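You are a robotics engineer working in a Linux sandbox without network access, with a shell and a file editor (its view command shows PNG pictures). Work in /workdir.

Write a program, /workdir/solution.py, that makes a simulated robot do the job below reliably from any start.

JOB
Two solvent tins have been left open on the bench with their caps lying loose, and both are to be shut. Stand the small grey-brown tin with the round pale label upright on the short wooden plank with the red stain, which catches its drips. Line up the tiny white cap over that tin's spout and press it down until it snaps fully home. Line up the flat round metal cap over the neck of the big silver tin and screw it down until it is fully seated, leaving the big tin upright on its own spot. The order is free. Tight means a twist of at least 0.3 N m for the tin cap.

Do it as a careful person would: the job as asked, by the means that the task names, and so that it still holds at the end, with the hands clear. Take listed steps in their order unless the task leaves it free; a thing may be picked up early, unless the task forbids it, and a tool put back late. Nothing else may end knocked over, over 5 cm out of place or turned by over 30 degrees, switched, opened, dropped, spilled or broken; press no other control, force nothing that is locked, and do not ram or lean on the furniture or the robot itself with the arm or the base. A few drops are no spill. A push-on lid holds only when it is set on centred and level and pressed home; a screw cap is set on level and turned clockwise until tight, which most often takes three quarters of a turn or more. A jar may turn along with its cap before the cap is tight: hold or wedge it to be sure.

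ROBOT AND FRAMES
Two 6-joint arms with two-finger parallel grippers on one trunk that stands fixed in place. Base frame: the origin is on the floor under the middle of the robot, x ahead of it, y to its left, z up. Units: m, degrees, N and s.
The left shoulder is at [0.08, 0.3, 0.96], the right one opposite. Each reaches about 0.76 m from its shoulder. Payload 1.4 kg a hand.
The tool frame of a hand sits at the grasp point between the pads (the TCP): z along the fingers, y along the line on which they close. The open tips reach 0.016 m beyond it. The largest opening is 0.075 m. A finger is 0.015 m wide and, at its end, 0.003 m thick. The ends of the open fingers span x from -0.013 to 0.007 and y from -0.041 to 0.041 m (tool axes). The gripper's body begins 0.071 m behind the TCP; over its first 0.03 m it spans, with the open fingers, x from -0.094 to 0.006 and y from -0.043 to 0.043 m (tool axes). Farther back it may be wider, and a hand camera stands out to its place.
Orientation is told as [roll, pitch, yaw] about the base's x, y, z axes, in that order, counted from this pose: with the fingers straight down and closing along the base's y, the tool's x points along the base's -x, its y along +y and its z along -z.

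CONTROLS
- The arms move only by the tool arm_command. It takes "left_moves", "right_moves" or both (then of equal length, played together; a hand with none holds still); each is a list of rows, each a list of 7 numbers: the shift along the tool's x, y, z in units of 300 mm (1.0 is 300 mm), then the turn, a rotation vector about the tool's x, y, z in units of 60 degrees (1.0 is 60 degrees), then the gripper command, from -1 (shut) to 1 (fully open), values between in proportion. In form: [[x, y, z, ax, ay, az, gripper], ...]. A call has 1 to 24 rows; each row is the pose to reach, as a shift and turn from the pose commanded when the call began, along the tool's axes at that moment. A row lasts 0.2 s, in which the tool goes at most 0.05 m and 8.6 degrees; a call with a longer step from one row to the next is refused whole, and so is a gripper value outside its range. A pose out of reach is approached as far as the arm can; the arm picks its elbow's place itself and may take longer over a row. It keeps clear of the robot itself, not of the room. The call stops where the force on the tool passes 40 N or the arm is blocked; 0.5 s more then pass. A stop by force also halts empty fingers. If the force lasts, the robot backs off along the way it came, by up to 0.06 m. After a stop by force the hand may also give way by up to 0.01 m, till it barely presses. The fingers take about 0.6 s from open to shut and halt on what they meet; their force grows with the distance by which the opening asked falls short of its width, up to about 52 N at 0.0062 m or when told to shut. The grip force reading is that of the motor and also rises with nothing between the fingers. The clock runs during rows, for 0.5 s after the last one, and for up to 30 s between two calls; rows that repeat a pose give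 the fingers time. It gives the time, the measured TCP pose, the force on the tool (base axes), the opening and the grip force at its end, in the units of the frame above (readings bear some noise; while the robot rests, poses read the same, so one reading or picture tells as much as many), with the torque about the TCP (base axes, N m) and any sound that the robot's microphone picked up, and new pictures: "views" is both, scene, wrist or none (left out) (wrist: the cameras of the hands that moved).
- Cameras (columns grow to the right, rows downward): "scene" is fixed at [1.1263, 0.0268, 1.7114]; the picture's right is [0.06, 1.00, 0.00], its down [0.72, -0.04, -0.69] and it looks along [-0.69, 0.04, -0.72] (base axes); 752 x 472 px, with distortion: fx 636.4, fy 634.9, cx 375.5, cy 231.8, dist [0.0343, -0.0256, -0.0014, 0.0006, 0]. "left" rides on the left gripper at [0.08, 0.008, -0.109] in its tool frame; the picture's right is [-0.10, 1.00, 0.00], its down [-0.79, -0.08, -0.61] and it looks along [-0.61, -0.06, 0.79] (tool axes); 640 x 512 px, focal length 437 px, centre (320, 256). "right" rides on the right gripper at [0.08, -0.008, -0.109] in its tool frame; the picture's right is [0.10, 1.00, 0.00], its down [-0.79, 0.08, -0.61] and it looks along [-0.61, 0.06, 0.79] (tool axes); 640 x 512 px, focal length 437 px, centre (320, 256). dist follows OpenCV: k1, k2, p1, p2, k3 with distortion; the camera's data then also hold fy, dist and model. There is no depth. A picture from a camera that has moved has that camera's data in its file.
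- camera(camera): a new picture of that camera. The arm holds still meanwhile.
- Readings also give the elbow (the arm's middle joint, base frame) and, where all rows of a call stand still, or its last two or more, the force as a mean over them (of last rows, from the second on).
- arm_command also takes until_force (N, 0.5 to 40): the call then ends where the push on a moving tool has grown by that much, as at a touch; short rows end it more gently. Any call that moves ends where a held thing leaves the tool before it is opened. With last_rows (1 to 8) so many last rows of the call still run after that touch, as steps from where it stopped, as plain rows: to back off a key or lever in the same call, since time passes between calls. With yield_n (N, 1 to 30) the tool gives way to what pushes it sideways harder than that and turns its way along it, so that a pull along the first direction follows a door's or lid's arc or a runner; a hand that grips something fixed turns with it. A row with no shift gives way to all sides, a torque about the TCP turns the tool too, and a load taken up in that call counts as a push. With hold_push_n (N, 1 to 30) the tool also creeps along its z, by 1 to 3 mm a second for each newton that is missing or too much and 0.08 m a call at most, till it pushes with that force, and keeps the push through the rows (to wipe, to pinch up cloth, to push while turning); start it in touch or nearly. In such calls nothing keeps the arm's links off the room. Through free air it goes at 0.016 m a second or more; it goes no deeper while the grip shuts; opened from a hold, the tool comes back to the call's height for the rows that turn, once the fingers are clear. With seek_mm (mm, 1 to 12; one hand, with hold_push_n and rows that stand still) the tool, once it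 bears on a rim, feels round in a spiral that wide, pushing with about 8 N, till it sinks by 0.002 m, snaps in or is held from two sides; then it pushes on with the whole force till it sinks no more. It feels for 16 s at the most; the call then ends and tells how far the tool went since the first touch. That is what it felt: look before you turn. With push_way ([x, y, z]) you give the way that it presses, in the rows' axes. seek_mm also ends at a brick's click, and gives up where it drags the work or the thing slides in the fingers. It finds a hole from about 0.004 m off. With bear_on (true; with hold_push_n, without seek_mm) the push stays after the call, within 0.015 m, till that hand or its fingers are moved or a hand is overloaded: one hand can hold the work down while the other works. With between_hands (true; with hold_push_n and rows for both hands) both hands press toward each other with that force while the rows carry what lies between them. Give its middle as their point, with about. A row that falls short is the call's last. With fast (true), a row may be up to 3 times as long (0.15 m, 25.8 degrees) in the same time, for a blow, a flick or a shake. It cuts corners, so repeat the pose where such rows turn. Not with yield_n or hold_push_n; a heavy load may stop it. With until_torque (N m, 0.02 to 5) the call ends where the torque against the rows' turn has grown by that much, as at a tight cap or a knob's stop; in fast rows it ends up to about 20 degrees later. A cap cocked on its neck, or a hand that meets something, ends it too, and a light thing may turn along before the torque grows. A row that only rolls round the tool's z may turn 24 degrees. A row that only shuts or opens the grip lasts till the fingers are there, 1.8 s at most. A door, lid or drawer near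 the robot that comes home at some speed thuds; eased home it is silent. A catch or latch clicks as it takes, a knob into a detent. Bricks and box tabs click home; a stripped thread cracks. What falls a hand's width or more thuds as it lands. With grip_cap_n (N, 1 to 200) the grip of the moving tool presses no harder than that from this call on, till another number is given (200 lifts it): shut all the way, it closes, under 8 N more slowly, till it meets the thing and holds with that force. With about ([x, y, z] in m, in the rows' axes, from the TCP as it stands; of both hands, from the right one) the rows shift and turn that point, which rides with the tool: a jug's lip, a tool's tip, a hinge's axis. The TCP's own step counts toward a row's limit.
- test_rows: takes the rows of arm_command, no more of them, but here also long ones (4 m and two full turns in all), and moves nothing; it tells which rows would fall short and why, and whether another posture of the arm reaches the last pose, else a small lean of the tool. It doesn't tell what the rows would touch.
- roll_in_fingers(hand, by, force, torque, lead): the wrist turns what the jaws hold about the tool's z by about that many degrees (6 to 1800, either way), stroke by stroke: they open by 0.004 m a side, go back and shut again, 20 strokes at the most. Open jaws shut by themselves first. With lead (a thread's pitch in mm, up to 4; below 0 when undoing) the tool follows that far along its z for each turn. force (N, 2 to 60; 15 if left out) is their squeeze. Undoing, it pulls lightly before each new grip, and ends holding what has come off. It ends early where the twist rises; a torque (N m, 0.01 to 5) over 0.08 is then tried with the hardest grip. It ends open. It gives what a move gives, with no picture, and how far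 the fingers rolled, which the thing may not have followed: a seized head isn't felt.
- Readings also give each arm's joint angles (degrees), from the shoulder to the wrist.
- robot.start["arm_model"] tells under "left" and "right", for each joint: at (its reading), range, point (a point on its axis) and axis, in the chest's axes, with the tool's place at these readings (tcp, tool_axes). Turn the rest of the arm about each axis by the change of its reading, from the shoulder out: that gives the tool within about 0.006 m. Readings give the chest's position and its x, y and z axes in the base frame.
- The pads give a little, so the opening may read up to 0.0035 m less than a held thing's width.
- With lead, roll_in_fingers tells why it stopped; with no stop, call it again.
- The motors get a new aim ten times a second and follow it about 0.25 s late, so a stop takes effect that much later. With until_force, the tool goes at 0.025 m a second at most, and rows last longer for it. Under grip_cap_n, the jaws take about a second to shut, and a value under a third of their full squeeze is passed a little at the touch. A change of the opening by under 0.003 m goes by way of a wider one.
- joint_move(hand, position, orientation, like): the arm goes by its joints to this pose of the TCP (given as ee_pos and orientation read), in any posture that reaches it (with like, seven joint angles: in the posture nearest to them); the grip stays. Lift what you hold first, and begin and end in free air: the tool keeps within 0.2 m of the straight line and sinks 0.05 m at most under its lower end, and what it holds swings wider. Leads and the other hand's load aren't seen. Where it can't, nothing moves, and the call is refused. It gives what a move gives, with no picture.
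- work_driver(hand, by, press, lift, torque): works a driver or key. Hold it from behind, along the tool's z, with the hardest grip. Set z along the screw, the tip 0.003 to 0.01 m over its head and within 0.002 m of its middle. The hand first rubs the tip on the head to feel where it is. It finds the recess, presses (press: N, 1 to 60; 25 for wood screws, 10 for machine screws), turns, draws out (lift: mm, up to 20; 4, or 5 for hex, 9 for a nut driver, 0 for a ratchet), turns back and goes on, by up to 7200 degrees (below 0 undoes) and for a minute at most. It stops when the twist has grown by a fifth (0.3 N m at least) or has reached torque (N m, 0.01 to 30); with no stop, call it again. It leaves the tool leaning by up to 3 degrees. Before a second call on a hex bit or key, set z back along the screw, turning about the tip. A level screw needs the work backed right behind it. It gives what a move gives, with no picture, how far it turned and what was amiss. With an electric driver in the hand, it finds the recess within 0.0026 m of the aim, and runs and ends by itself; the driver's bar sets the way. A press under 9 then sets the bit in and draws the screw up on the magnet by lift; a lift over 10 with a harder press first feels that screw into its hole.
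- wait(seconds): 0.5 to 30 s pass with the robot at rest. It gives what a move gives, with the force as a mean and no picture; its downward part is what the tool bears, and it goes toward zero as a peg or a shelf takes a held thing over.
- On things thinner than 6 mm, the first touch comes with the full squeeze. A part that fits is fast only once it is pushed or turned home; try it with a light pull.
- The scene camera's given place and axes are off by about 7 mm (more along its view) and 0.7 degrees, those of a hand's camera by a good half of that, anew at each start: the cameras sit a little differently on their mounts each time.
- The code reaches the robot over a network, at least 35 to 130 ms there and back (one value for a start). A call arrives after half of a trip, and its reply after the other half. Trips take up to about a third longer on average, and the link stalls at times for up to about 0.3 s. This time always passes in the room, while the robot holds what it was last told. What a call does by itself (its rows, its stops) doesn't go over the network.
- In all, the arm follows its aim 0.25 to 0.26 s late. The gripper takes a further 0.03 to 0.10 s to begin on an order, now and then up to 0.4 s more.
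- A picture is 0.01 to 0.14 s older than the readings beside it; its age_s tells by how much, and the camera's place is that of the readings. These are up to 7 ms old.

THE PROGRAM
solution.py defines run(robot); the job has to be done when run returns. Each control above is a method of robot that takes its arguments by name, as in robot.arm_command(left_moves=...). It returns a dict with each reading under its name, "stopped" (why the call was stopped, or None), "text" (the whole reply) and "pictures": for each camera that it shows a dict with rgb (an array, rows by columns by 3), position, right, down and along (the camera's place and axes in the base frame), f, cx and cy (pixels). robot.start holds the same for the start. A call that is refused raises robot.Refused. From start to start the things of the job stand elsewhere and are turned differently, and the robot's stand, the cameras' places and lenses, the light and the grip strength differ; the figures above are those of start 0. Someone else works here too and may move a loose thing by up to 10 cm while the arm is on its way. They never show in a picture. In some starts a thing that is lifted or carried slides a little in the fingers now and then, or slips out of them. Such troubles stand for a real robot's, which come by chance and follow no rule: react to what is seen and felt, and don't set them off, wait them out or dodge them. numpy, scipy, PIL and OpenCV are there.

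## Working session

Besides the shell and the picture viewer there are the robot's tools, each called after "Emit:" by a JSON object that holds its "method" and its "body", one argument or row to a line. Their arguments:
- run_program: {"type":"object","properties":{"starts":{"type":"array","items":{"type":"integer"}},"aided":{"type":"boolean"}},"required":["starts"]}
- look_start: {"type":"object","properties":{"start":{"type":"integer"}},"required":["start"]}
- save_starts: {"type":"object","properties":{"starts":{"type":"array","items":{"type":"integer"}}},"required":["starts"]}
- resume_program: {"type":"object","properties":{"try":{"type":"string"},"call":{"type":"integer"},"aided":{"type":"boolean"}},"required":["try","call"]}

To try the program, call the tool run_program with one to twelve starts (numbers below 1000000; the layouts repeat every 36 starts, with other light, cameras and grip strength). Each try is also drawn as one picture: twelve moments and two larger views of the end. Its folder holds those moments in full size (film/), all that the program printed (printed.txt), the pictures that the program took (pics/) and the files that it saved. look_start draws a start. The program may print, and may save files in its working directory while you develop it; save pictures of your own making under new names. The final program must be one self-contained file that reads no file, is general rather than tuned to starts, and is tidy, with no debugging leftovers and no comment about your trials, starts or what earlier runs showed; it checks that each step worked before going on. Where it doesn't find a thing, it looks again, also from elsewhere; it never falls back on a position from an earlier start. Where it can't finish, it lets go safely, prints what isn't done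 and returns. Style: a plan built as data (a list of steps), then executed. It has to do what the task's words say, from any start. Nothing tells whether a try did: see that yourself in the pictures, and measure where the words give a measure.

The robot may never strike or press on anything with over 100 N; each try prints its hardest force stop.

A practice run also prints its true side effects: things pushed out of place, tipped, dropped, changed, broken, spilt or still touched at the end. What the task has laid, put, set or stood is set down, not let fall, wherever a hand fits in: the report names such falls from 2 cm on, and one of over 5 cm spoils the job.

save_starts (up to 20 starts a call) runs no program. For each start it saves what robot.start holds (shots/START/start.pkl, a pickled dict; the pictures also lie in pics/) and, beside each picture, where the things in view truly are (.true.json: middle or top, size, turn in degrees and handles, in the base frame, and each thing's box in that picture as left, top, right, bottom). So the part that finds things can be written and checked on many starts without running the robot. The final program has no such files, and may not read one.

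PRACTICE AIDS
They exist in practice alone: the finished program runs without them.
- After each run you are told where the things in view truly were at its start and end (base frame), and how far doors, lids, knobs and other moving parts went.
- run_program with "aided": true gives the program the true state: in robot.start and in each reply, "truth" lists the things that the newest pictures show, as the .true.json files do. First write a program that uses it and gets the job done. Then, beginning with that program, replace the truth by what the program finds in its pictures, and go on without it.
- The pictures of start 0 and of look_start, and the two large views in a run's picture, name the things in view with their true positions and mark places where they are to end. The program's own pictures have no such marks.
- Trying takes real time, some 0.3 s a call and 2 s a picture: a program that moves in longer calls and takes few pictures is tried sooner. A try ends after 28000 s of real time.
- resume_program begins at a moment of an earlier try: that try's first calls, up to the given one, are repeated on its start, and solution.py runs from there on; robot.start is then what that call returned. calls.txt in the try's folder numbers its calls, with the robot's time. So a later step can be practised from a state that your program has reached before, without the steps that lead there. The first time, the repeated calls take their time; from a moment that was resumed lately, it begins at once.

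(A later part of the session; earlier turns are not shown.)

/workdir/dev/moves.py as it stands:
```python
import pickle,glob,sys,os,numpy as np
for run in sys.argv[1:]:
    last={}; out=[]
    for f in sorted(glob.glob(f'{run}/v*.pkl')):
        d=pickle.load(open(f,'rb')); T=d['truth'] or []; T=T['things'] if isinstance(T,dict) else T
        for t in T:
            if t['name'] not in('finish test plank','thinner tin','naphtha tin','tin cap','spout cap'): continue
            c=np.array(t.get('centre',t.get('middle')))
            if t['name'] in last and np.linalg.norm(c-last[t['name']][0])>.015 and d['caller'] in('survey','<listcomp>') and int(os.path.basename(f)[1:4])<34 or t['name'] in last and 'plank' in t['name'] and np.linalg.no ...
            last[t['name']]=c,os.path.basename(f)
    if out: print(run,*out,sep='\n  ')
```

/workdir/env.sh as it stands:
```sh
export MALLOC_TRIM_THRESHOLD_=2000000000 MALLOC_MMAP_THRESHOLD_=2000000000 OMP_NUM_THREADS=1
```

Emit:
{"method": "run_program", "body": {
  "starts": [1001,2008,3015,4022,5029,6036,7043,8050,9057,10064,11071,12078],
  "aided": true
}}

```text
start 1001: the program ran to its end; ended at 586 s after 358 calls; force stops 0; side effects: none; picture: runs/034_start1001/film.png
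truly, at the start (base frame, m): naphtha tin middle [0.62, 0.03, 0.962], turned -90.0 degrees; finish test plank middle [0.53, 0.266, 0.91], turned -91.0 degrees; thinner tin middle [0.64, -0.17, 0.993], turned -90.0 degrees; spout cap middle [0.57, 0.1, 0.908], turned -90.0 degrees; tin cap middle [0.58, -0.07, 0.906], turned -90.0 degrees; nine volt battery middle [0.81, 0.185, 0.924], turned -90.0 degrees; solder spool middle [0.82, -0.18, 0.917], turned -150.0 degrees
truly, at the end (base frame, m): naphtha tin middle [0.533, 0.266, 0.982], turned -94.0 degrees; finish test plank middle [0.53, 0.266, 0.91], turned -91.0 degrees; thinner tin middle [0.642, -0.168, 0.993], turned -89.0 degrees; spout cap middle [0.533, 0.266, 1.04], turned -101.0 degrees; tin cap middle [0.642, -0.193, 1.083], turned -20.0 degrees
truly, parts that move: heat dial turns from 0 (shut) to 240 (open) degrees: 0 at the start, 0 to 0 on the way, 0 at the end; meter dial turns from 0 (shut) to 100 (open) degrees: 0 at the start, 0 to 0 on the way, 0 at the end

start 2008: the program ran to its end; ended at 574 s after 341 calls; force stops 0; side effects: none; picture: runs/034_start2008/film.png
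truly, at the start (base frame, m): naphtha tin middle [0.62, 0.03, 0.962], turned -90.0 degrees; finish test plank middle [0.597, 0.222, 0.91], turned 171.0 degrees; thinner tin middle [0.64, -0.17, 0.993], turned -90.0 degrees; spout cap middle [0.57, 0.1, 0.908], turned -90.0 degrees; tin cap middle [0.58, -0.07, 0.906], turned -90.0 degrees; grimy bridge cover middle [0.825, 0.35, 0.908], turned -78.0 degrees; nine volt battery middle [0.81, 0.185, 0.924], turned -90.0 degrees; spare pickup middle [0.83, 0.25, 0.908], turned -82.0 degrees; solder spool middle [0.82, -0.18, 0.917], turned -150.0 degrees
truly, at the end (base frame, m): naphtha tin middle [0.6, 0.222, 0.982], turned -97.0 degrees; finish test plank middle [0.597, 0.222, 0.91], turned 171.0 degrees; thinner tin middle [0.643, -0.171, 0.993], turned -90.0 degrees; spout cap middle [0.6, 0.222, 1.04], turned -100.0 degrees; tin cap middle [0.642, -0.196, 1.083], turned 12.0 degrees
truly, parts that move: cleaner start button slides from 0 (shut) to 3 (open) mm: -0 at the start, -0 to -0 on the way, -0 at the end; heat dial turns from 0 (shut) to 240 (open) degrees: 0 at the start, 0 to 0 on the way, 0 at the end

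start 3015: the program ran to its end; ended at 468 s after 284 calls; force stops 0; side effects: none; picture: runs/034_start3015/film.png
truly, at the start (base frame, m): naphtha tin middle [0.52, 0.03, 0.962], turned -90.0 degrees; finish test plank middle [0.466, 0.175, 0.91], turned 176.0 degrees; thinner tin middle [0.54, -0.17, 0.993], turned -90.0 degrees; spout cap middle [0.47, 0.1, 0.908], turned -90.0 degrees; tin cap middle [0.48, -0.07, 0.906], turned -90.0 degrees; nine volt battery middle [0.71, 0.185, 0.924], turned -90.0 degrees; grimy bridge cover middle [0.725, 0.35, 0.908], turned -78.0 degrees; spare pickup middle [0.73, 0.25, 0.908], turned -82.0 degrees; solder spool middle [0.72, -0.18, 0.917], turned -150.0 degrees
truly, at the end (base frame, m): naphtha tin middle [0.47, 0.174, 0.982], turned -108.0 degrees; finish test plank middle [0.466, 0.175, 0.91], turned 176.0 degrees; thinner tin middle [0.54, -0.17, 0.993], turned -90.0 degrees; spout cap middle [0.47, 0.174, 1.04], turned -109.0 degrees; tin cap middle [0.54, -0.195, 1.083], turned 17.0 degrees
truly, parts that move: cleaner start button slides from 0 (shut) to 3 (open) mm: -0 at the start, -0 to -0 on the way, -0 at the end; heat dial turns from 0 (shut) to 240 (open) degrees: 0 at the start, 0 to 0 on the way, 0 at the end; meter dial turns from 0 (shut) to 100 (open) degrees: 0 at the start, 0 to 0 on the way, 0 at the end

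start 4022: the program ran to its end; ended at 483 s after 282 calls; force stops 0; side effects: none; picture: runs/034_start4022/film.png
truly, at the start (base frame, m): naphtha tin middle [0.52, 0.03, 0.962], turned -90.0 degrees; finish test plank middle [0.498, 0.31, 0.91], turned -110.0 degrees; thinner tin middle [0.54, -0.17, 0.993], turned -90.0 degrees; spout cap middle [0.47, 0.1, 0.908], turned -90.0 degrees; tin cap middle [0.48, -0.07, 0.906], turned -90.0 degrees; nine volt battery middle [0.71, 0.185, 0.924], turned -90.0 degrees; grimy bridge cover middle [0.725, 0.35, 0.908], turned -78.0 degrees; spare pickup middle [0.73, 0.25, 0.908], turned -82.0 degrees; solder spool middle [0.72, -0.18, 0.917], turned -150.0 degrees
truly, at the end (base frame, m): naphtha tin middle [0.499, 0.309, 0.982], turned -88.0 degrees; finish test plank middle [0.498, 0.31, 0.91], turned -110.0 degrees; thinner tin middle [0.54, -0.171, 0.993], turned -90.0 degrees; spout cap middle [0.499, 0.309, 1.04], turned -94.0 degrees; tin cap middle [0.54, -0.196, 1.083], turned -9.0 degrees
truly, parts that move: cleaner start button slides from 0 (shut) to 3 (open) mm: -0 at the start, -0 to -0 on the way, -0 at the end; meter dial turns from 0 (shut) to 100 (open) degrees: 0 at the start, 0 to 0 on the way, 0 at the end
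Trouble with 'stand the small tin on the plank': the plank is not where it was seen.

start 5029: the program ran to its end; ended at 676 s after 399 calls; force stops 0; side effects: none; picture: runs/034_start5029/film.png
truly, at the start (base frame, m): naphtha tin middle [0.62, 0.03, 0.962], turned -90.0 degrees; finish test plank middle [0.611, 0.226, 0.91], turned -89.0 degrees; thinner tin middle [0.64, -0.17, 0.993], turned -90.0 degrees; spout cap middle [0.57, 0.1, 0.908], turned -90.0 degrees; tin cap middle [0.58, -0.07, 0.906], turned -90.0 degrees; nine volt battery middle [0.81, 0.185, 0.924], turned -90.0 degrees; grimy bridge cover middle [0.825, 0.35, 0.908], turned -78.0 degrees; spare pickup middle [0.83, 0.25, 0.908], turned -82.0 degrees
truly, at the end (base frame, m): naphtha tin middle [0.613, 0.226, 0.982], turned -97.0 degrees; finish test plank middle [0.611, 0.226, 0.91], turned -89.0 degrees; thinner tin middle [0.636, -0.172, 0.993], turned -90.0 degrees; spout cap middle [0.613, 0.226, 1.04], turned -102.0 degrees; tin cap middle [0.636, -0.197, 1.083], turned -2.0 degrees
truly, parts that move: meter dial turns from 0 (shut) to 100 (open) degrees: 0 at the start, 0 to 0 on the way, 0 at the end; cleaner start button slides from 0 (shut) to 3 (open) mm: -0 at the start, -0 to -0 on the way, -0 at the end; heat dial turns from 0 (shut) to 240 (open) degrees: 0 at the start, 0 to 0 on the way, 0 at the end

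start 6036: the program ran to its end; ended at 645 s after 378 calls; force stops 0; side effects: none; picture: runs/034_start6036/film.png
truly, at the start (base frame, m): naphtha tin middle [0.57, -0.02, 0.962], turned -90.0 degrees; finish test plank middle [0.538, 0.249, 0.91], turned -29.0 degrees; thinner tin middle [0.59, -0.22, 0.993], turned -90.0 degrees; tin cap middle [0.53, -0.12, 0.906], turned -90.0 degrees; spout cap middle [0.52, 0.05, 0.908], turned -90.0 degrees; solder spool middle [0.77, -0.23, 0.917], turned -150.0 degrees; wiring block middle [0.78, -0.135, 0.916], turned -90.0 degrees; iron cord middle [0.805, -0.429, 0.906]
truly, at the end (base frame, m): naphtha tin middle [0.54, 0.248, 0.982], turned -96.0 degrees; finish test plank middle [0.538, 0.249, 0.91], turned -28.0 degrees; thinner tin middle [0.589, -0.221, 0.993], turned -89.0 degrees; spout cap middle [0.54, 0.248, 1.04], turned -76.0 degrees; tin cap middle [0.589, -0.246, 1.083], turned -9.0 degrees
truly, parts that move: cleaner start button slides from 0 (shut) to 3 (open) mm: -0 at the start, -0 to -0 on the way, -0 at the end; heat dial turns from 0 (shut) to 240 (open) degrees: 0 at the start, 0 to 0 on the way, 0 at the end; meter dial turns from 0 (shut) to 100 (open) degrees: 0 at the start, 0 to 0 on the way, 0 at the end

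start 7043: the program ran to its end; ended at 480 s after 276 calls; force stops 0; side effects: none; picture: runs/034_start7043/film.png
truly, at the start (base frame, m): naphtha tin middle [0.57, 0.03, 0.962], turned -90.0 degrees; finish test plank middle [0.63, 0.243, 0.91], turned 61.0 degrees; thinner tin middle [0.59, -0.17, 0.993], turned -90.0 degrees; tin cap middle [0.53, -0.07, 0.906], turned -90.0 degrees; grimy bridge cover middle [0.775, 0.35, 0.908], turned -78.0 degrees; nine volt battery middle [0.76, 0.185, 0.924], turned -90.0 degrees; spare pickup middle [0.78, 0.25, 0.908], turned -82.0 degrees; solder spool middle [0.77, -0.18, 0.917], turned -150.0 degrees; iron cord middle [0.805, -0.379, 0.906]; nine volt battery middle [0.82, 0.185, 0.924], turned -80.0 degrees; wiring block middle [0.78, -0.085, 0.916], turned -90.0 degrees; parts dish middle [0.8, 0.5, 0.921], turned -90.0 degrees
truly, at the end (base frame, m): naphtha tin middle [0.633, 0.242, 0.982], turned -96.0 degrees; finish test plank middle [0.63, 0.243, 0.91], turned 61.0 degrees; thinner tin middle [0.587, -0.173, 0.993], turned -85.0 degrees; tin cap middle [0.589, -0.198, 1.083], turned 9.0 degrees; spout cap middle [0.633, 0.242, 1.04], turned -99.0 degrees
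truly, parts that move: cleaner start button slides from 0 (shut) to 3 (open) mm: -0 at the start, -0 to -0 on the way, -0 at the end; heat dial turns from 0 (shut) to 240 (open) degrees: 0 at the start, 0 to 0 on the way, 0 at the end; meter dial turns from 0 (shut) to 100 (open) degrees: 0 at the start, 0 to 0 on the way, 0 at the end

start 8050: the program ran to its end; ended at 619 s after 383 calls; force stops 0; side effects: none; picture: runs/034_start8050/film.png
truly, at the start (base frame, m): naphtha tin middle [0.62, -0.02, 0.962], turned -90.0 degrees; finish test plank middle [0.641, 0.304, 0.91], turned 90.0 degrees; thinner tin middle [0.64, -0.22, 0.993], turned -90.0 degrees; tin cap middle [0.58, -0.12, 0.906], turned -90.0 degrees; spout cap middle [0.57, 0.05, 0.908], turned -90.0 degrees; grimy bridge cover middle [0.825, 0.3, 0.908], turned -78.0 degrees; solder spool middle [0.82, -0.23, 0.917], turned -150.0 degrees; spare pickup middle [0.83, 0.2, 0.908], turned -82.0 degrees; nine volt battery middle [0.81, 0.135, 0.924], turned -90.0 degrees
truly, at the end (base frame, m): naphtha tin middle [0.644, 0.303, 0.982], turned -89.0 degrees; finish test plank middle [0.641, 0.304, 0.91], turned 90.0 degrees; thinner tin middle [0.639, -0.22, 0.993], turned -89.0 degrees; spout cap middle [0.644, 0.303, 1.04], turned -101.0 degrees; tin cap middle [0.64, -0.245, 1.083], turned 18.0 degrees
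truly, parts that move: cleaner start button slides from 0 (shut) to 3 (open) mm: -0 at the start, -0 to -0 on the way, -0 at the end; ultrasonic cleaner lid turns from 0 (shut) to 98 (open) degrees: -0 at the start, -0 to -0 on the way, -0 at the end; heat dial turns from 0 (shut) to 240 (open) degrees: 0 at the start, 0 to 0 on the way, 0 at the end; meter dial turns from 0 (shut) to 100 (open) degrees: 0 at the start, 0 to 0 on the way, 0 at the end

start 9057: the program ran to its end; ended at 535 s after 319 calls; force stops 0; side effects: none; picture: runs/034_start9057/film.png
truly, at the start (base frame, m): naphtha tin middle [0.57, -0.02, 0.962], turned -90.0 degrees; finish test plank middle [0.584, 0.213, 0.91], turned -19.0 degrees; thinner tin middle [0.59, -0.22, 0.993], turned -90.0 degrees; tin cap middle [0.53, -0.12, 0.906], turned -90.0 degrees; spout cap middle [0.52, 0.05, 0.908], turned -90.0 degrees; solder spool middle [0.77, -0.23, 0.917], turned -150.0 degrees; nine volt battery middle [0.76, 0.135, 0.924], turned -90.0 degrees; wiring block middle [0.78, -0.135, 0.916], turned -90.0 degrees; iron cord middle [0.805, -0.429, 0.906]
truly, at the end (base frame, m): naphtha tin middle [0.589, 0.212, 0.982], turned -99.0 degrees; finish test plank middle [0.584, 0.213, 0.91], turned -19.0 degrees; thinner tin middle [0.586, -0.219, 0.993], turned -83.0 degrees; tin cap middle [0.589, -0.244, 1.083], turned 11.0 degrees; spout cap middle [0.589, 0.212, 1.04], turned -78.0 degrees
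truly, parts that move: cleaner start button slides from 0 (shut) to 3 (open) mm: -0 at the start, -0 to -0 on the way, -0 at the end; meter dial turns from 0 (shut) to 100 (open) degrees: 0 at the start, 0 to 0 on the way, 0 at the end
Not found: the metal cap.
Not done: set the metal cap on the big tin's neck.
Not done: screw the metal cap tight.

start 10064: the program ran to its end; ended at 465 s after 273 calls; force stops 0; side effects: none; picture: runs/034_start10064/film.png
truly, at the start (base frame, m): naphtha tin middle [0.57, 0.08, 0.962], turned -90.0 degrees; finish test plank middle [0.557, 0.281, 0.91], turned 176.0 degrees; thinner tin middle [0.59, -0.12, 0.993], turned -90.0 degrees; spout cap middle [0.52, 0.15, 0.908], turned -90.0 degrees; tin cap middle [0.53, -0.02, 0.906], turned -90.0 degrees; nine volt battery middle [0.76, 0.235, 0.924], turned -90.0 degrees; spare pickup middle [0.78, 0.3, 0.908], turned -82.0 degrees; grimy bridge cover middle [0.775, 0.4, 0.908], turned -78.0 degrees; iron cord middle [0.805, -0.329, 0.906]; solder spool middle [0.77, -0.13, 0.917], turned -150.0 degrees; nine volt battery middle [0.82, 0.235, 0.924], turned -80.0 degrees; red probe lead middle [0.803, 0.145, 0.903]
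truly, at the end (base frame, m): naphtha tin middle [0.561, 0.28, 0.982], turned -93.0 degrees; finish test plank middle [0.557, 0.281, 0.91], turned 176.0 degrees; thinner tin middle [0.585, -0.124, 0.993], turned -85.0 degrees; spout cap middle [0.561, 0.28, 1.04], turned -104.0 degrees; tin cap middle [0.587, -0.149, 1.083], turned 3.0 degrees
truly, parts that move: heat dial turns from 0 (shut) to 240 (open) degrees: 0 at the start, 0 to 0 on the way, 0 at the end; meter dial turns from 0 (shut) to 100 (open) degrees: 0 at the start, 0 to 0 on the way, 0 at the end

start 11071: the program ran to its end; ended at 568 s after 343 calls; force stops 0; side effects: none; picture: runs/034_start11071/film.png
truly, at the start (base frame, m): naphtha tin middle [0.57, -0.02, 0.962], turned -90.0 degrees; finish test plank middle [0.51, 0.28, 0.91], turned -3.0 degrees; thinner tin middle [0.59, -0.22, 0.993], turned -90.0 degrees; tin cap middle [0.53, -0.12, 0.906], turned -90.0 degrees; spout cap middle [0.52, 0.05, 0.908], turned -90.0 degrees
truly, at the end (base frame, m): naphtha tin middle [0.514, 0.279, 0.982], turned -93.0 degrees; finish test plank middle [0.51, 0.28, 0.91], turned -3.0 degrees; thinner tin middle [0.586, -0.217, 0.993], turned -90.0 degrees; spout cap middle [0.514, 0.279, 1.04], turned -73.0 degrees; tin cap middle [0.586, -0.242, 1.083], turned 8.0 degrees
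truly, parts that move: heat dial turns from 0 (shut) to 240 (open) degrees: 0 at the start, 0 to 0 on the way, 0 at the end; meter dial turns from 0 (shut) to 100 (open) degrees: 0 at the start, 0 to 0 on the way, 0 at the end

start 12078: the program ran to its end; ended at 472 s after 273 calls; force stops 0; side effects: none; picture: runs/034_start12078/film.png
truly, at the start (base frame, m): naphtha tin middle [0.57, 0.03, 0.962], turned -90.0 degrees; finish test plank middle [0.531, 0.286, 0.91], turned 159.0 degrees; thinner tin middle [0.59, -0.17, 0.993], turned -90.0 degrees; spout cap middle [0.52, 0.1, 0.908], turned -90.0 degrees; tin cap middle [0.53, -0.07, 0.906], turned -90.0 degrees; nine volt battery middle [0.76, 0.185, 0.924], turned -90.0 degrees; spare pickup middle [0.78, 0.25, 0.908], turned -82.0 degrees; solder spool middle [0.77, -0.18, 0.917], turned -150.0 degrees; iron cord middle [0.805, -0.379, 0.906]; nine volt battery middle [0.82, 0.185, 0.924], turned -80.0 degrees; wiring block middle [0.78, -0.085, 0.916], turned -90.0 degrees
truly, at the end (base frame, m): naphtha tin middle [0.534, 0.285, 0.982], turned -92.0 degrees; finish test plank middle [0.531, 0.286, 0.91], turned 159.0 degrees; thinner tin middle [0.59, -0.172, 0.993], turned -84.0 degrees; spout cap middle [0.534, 0.285, 1.04], turned -96.0 degrees; tin cap middle [0.593, -0.197, 1.083], turned 17.0 degrees
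truly, parts that move: cleaner start button slides from 0 (shut) to 3 (open) mm: -0 at the start, -0 to -0 on the way, -0 at the end; heat dial turns from 0 (shut) to 240 (open) degrees: 0 at the start, 0 to 0 on the way, 0 at the end; meter dial turns from 0 (shut) to 100 (open) degrees: 0 at the start, 0 to 0 on the way, 0 at the end
```

```bash
cd /workdir; . env.sh; python3 dev/summ.py 034; python3 dev/moves.py runs/034_*; grep "FOUND" runs/034_start9057/log.txt | cut -c1-260; grep -B3 -A8 Trouble runs/034_start4022/log.txt | cut -c1-220; echo; for r in runs/03[24]_* runs/029_*; do echo -n "$(grep FOUND $r/log.txt | grep -o "metal cap \[[^]]* 10[0-9][0-9]\.\] 0 s[0-9.]*" | grep -o "s0.*" | tr -d 's' | cut -c2- | tr '\n' ' ')| "; done; echo;  for r in runs/03[24]_* runs/029_*; do echo -n "$(grep FOUND $r/log.txt | grep -o "white cap \[[^]]* 10[0-9][0-9]\.\] 0 s[0-9.]*" | grep -o "s0.*" | tr -d 's' | cut -c2- | sort | head -1 | tr '\n' ' ')"; done
```

```text
1001 press:6o/2pl/snap9 stand:3.7,3.9 bring set:3o/1pl screw:5x T.13 .16 .45 .45 .54 .56 .59 max-free [0.15] leave
10064 press:4o/1pl/snap13 stand:3.6,4.9 set:3o/1pl screw:4x T.07 .2 .49 .43 .49 .62 .65 max-free [0.2]
11071 press:2o/1pl/snap13 stand:2.9,4.8 bring set:4o/1pl screw:5x T.11 .12 .2 .44 .52 .54 .65 max-free [0.14] leave
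12078 press:3o/1pl/snap9 stand:8.6,10.8 set:3o/1pl screw:4x T.28 .3 .41 .41 .5 .54 .6 max-free [0.12]
2008 press:3o/1pl/snap13 stand:2.1,3.6 bring set:2o/1pl screw:5x T.15 .36 .38 .45 .5 .48 .59 max-free [0.16] leave
3015 press:5o/1pl/snap9 stand:2.8,3.8 set:4o/1pl screw:4x T.08 .13 .43 .42 .54 .54 .6 max-free [0.16]
4022 press:2o/1pl/snap13 stand:? ! set:6o/2pl screw:4x T.11 .04 .08 .24 .56 .51 .67 max-free [0.14]
5029 press:4o/1pl/snap13 stand:18.8,26.1 stand:3.2,4.9 bring set:4o/1pl screw:5x T.32 .37 .43 .42 .57 .55 .68 max-free [0.17] leave
6036 press:6o/2pl/snap13 stand:1.4,3.9 bring bring set:4o/1pl screw:6x T.11 .18 .3 .42 .47 .58 .57 max-free [0.13] leave
7043 press:3o/1pl/snap13 stand:2.1,4.4 set:4o/1pl screw:4x T.06 .1 .13 .2 .51 .59 .64 max-free [0.14]
8050 press:6o/1pl/snap13 stand:1.6,4.6 bring set:10o/2pl screw:5x T.11 .3 .31 .4 .44 .53 .59 max-free [0.18] leave
9057 press:3o/1pl/snap13 stand:4.2,4.9 set:4o/1pl screw:4x T.13 .28 .33 .44 .49 .54 .58 max-free [0.14]
32[37] FOUND bench 0.8994 edge 0.436 big tin [ 586. -216.  899.] -90 s0.45; small tin [565. -17. 899.] 91 s0.47; plank [578. 216. 899.] 162 s0.49; metal cap [ 526. -117.  899.] 0 s0.62; white cap [514.  53. 900.] 0 s0.64
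83[153] FOUND bench 0.8994 edge 0.436 big tin [ 586. -216.  899.] -90 s0.47; small tin [562. -16. 900.] 90 s0.38; plank [578. 217. 899.] 162 s0.50; metal cap [ 526. -117.  899.] 0 s0.63; white cap [ 564.  -16. 1011.] 0 s0.55
124[236] FOUND bench 0.8994 edge 0.436 big tin [ 586. -216.  899.] -90 s0.47; small tin [583. 216. 920.] 80 s0.38; plank [578. 217. 899.] 162 s0.50; metal cap [ 526. -117.  899.] 0 s0.63; white cap [ 582.  216. 1032.] 0 s0.51
179[330] FOUND bench 0.8994 edge 0.436 big tin [ 586. -216.  899.] -90 s0.43; small tin [583. 216. 920.] 80 s0.39; plank [578. 217. 899.] 162 s0.51; metal cap [ 586. -242. 1079.] 0 s0.45; white cap [ 582.  216. 1032.] 0 s0.51
319[535] FOUND bench 0.8994 edge 0.436 big tin [ 582. -215.  900.] -82 s0.39; small tin [583. 216. 920.] 81 s0.37; plank [578. 216. 899.] 162 s0.49; white cap [ 583.  216. 1032.] 0 s0.54
89[169]   grasp small tin 0.0458 F 21.4 dp [-0.2 -0.  -0.3]
94[188]   watch right [ 487.  210. 1000.] yaw -259 pitch 60
95[188]     match r 95 plank [3.9 1.2] s0.47
Trouble with 'stand the small tin on the plank': the plank is not where it was seen.
96[190]     ~ l F 0.0 yaw 1 dp [ 0.2  0.1 -0.3] dR [-0.1 -0.   0.1] T 0.02 w 0.0458 f [-5.5, -0.3, -3.3]
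97[192]     ~ l F 0.0 yaw 1 dp [ 1.2 -0.8 -0.9] dR [-0.1  0.4 -0.2] T 0.03 w 0.0458 f [0.8, 0.6, 0.0]
97[192]   release left
99[195]     ~ l F 0.0 yaw 1 dp [-1.   0.7  1. ] dR [ 0.2 -0.   0.1] T 0.0 w 0.0709 f [2.9, -0.1, 2.4]
100[196]     ~ r F 0.0 yaw -259 dp [-0.4  0.3  1.2] dR [ 0.2 -0.1  0.1] T 0.0 w 0.0749 f [-0.8, -1.7, 0.4]
100[196]   release right
102[199]     ~ r F 0.0 yaw -259 dp [ 2.4 -0.  -3.9] dR [-0.4  0.4 -0.1] T -0.05 w 0.0749 f [7.0, 5.5, 0.9]
125[239] FOUND bench 0.8966 edge 0.4 big tin [ 547. -168.  896.] -90 s0.52; small tin [505. 310. 918.] 94 s0.41; plank [505. 312. 897.] 70 s0.57; metal cap [487. -68. 897.] 0 s0.68; white cap [ 506.  310. 1029.] 0 s0.64

.54 .51 .48 | .50 .50 .47 | .49 .45 | .50 .46 | .52 .50 .50 | .52 .52 .51 | .53 .51 .50 | .47 .42 .42 | .50 .49 | .50 .49 .44 | .51 .47 .46 | .56 .53 | .48 .44 .44 | .48 .46 | .47 .44 .46 | .50 .45 | .50 .48 .51 | .48 .46 | .53 .50 | .47 .48 .46 | .52 .47 .47 | .52 .50 | .47 .44 .43 | .45 | .44 .43 .45 | .49 .48 .48 | .48 .49 .49 | .50 .47 .50 | .50 .50 .47 | .52 .51 .51 | .47 .45 .43 | .51 .48 .48 | .51 .50 .45 .44 | .52 .47 .49 | .53 .50 .51 | .53 .51 | 
.57 .55 .55 .58 .53 .56 .58 .56 .59 .54 .54 .62 .60 .53 .61 .61 .57 .60 .63 .52 .56 .56 .49 .51 .52 .58 .55 .58 .55 .57 .58 .57 .55 .59 .58 .60 
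```

```bash
cd /workdir && ls && cat mk.sh && wc -l src/*
```

```text
__pycache__
dev
env.sh
mk.sh
pics
runs
shots
solution.py
src
start0
survey.py
#!/bin/bash
# ./mk.sh [RUN/jobN.pkl] : dev build ; ./mk.sh final
cd /workdir
if [ "$1" = final ]; then cat src/[a-w]_*.py > solution.py
else cat src/[a-w]_*.py dev/d.py dev/hooks.py > solution.py; [ -n "$1" ] && echo "RESUME='$1'" >> solution.py; [ -n "$2" ] && cat $2 >> solution.py; fi
python3 -m py_compile solution.py
  125 src/a_geom.py
  198 src/b_calib.py
   84 src/c_view.py
  146 src/d_shapes.py
  140 src/d_things.py
  200 src/e_arm.py
  204 src/f_survey.py
  102 src/g_grip.py
  362 src/h_steps.py
   89 src/i_main.py
 1650 total
```

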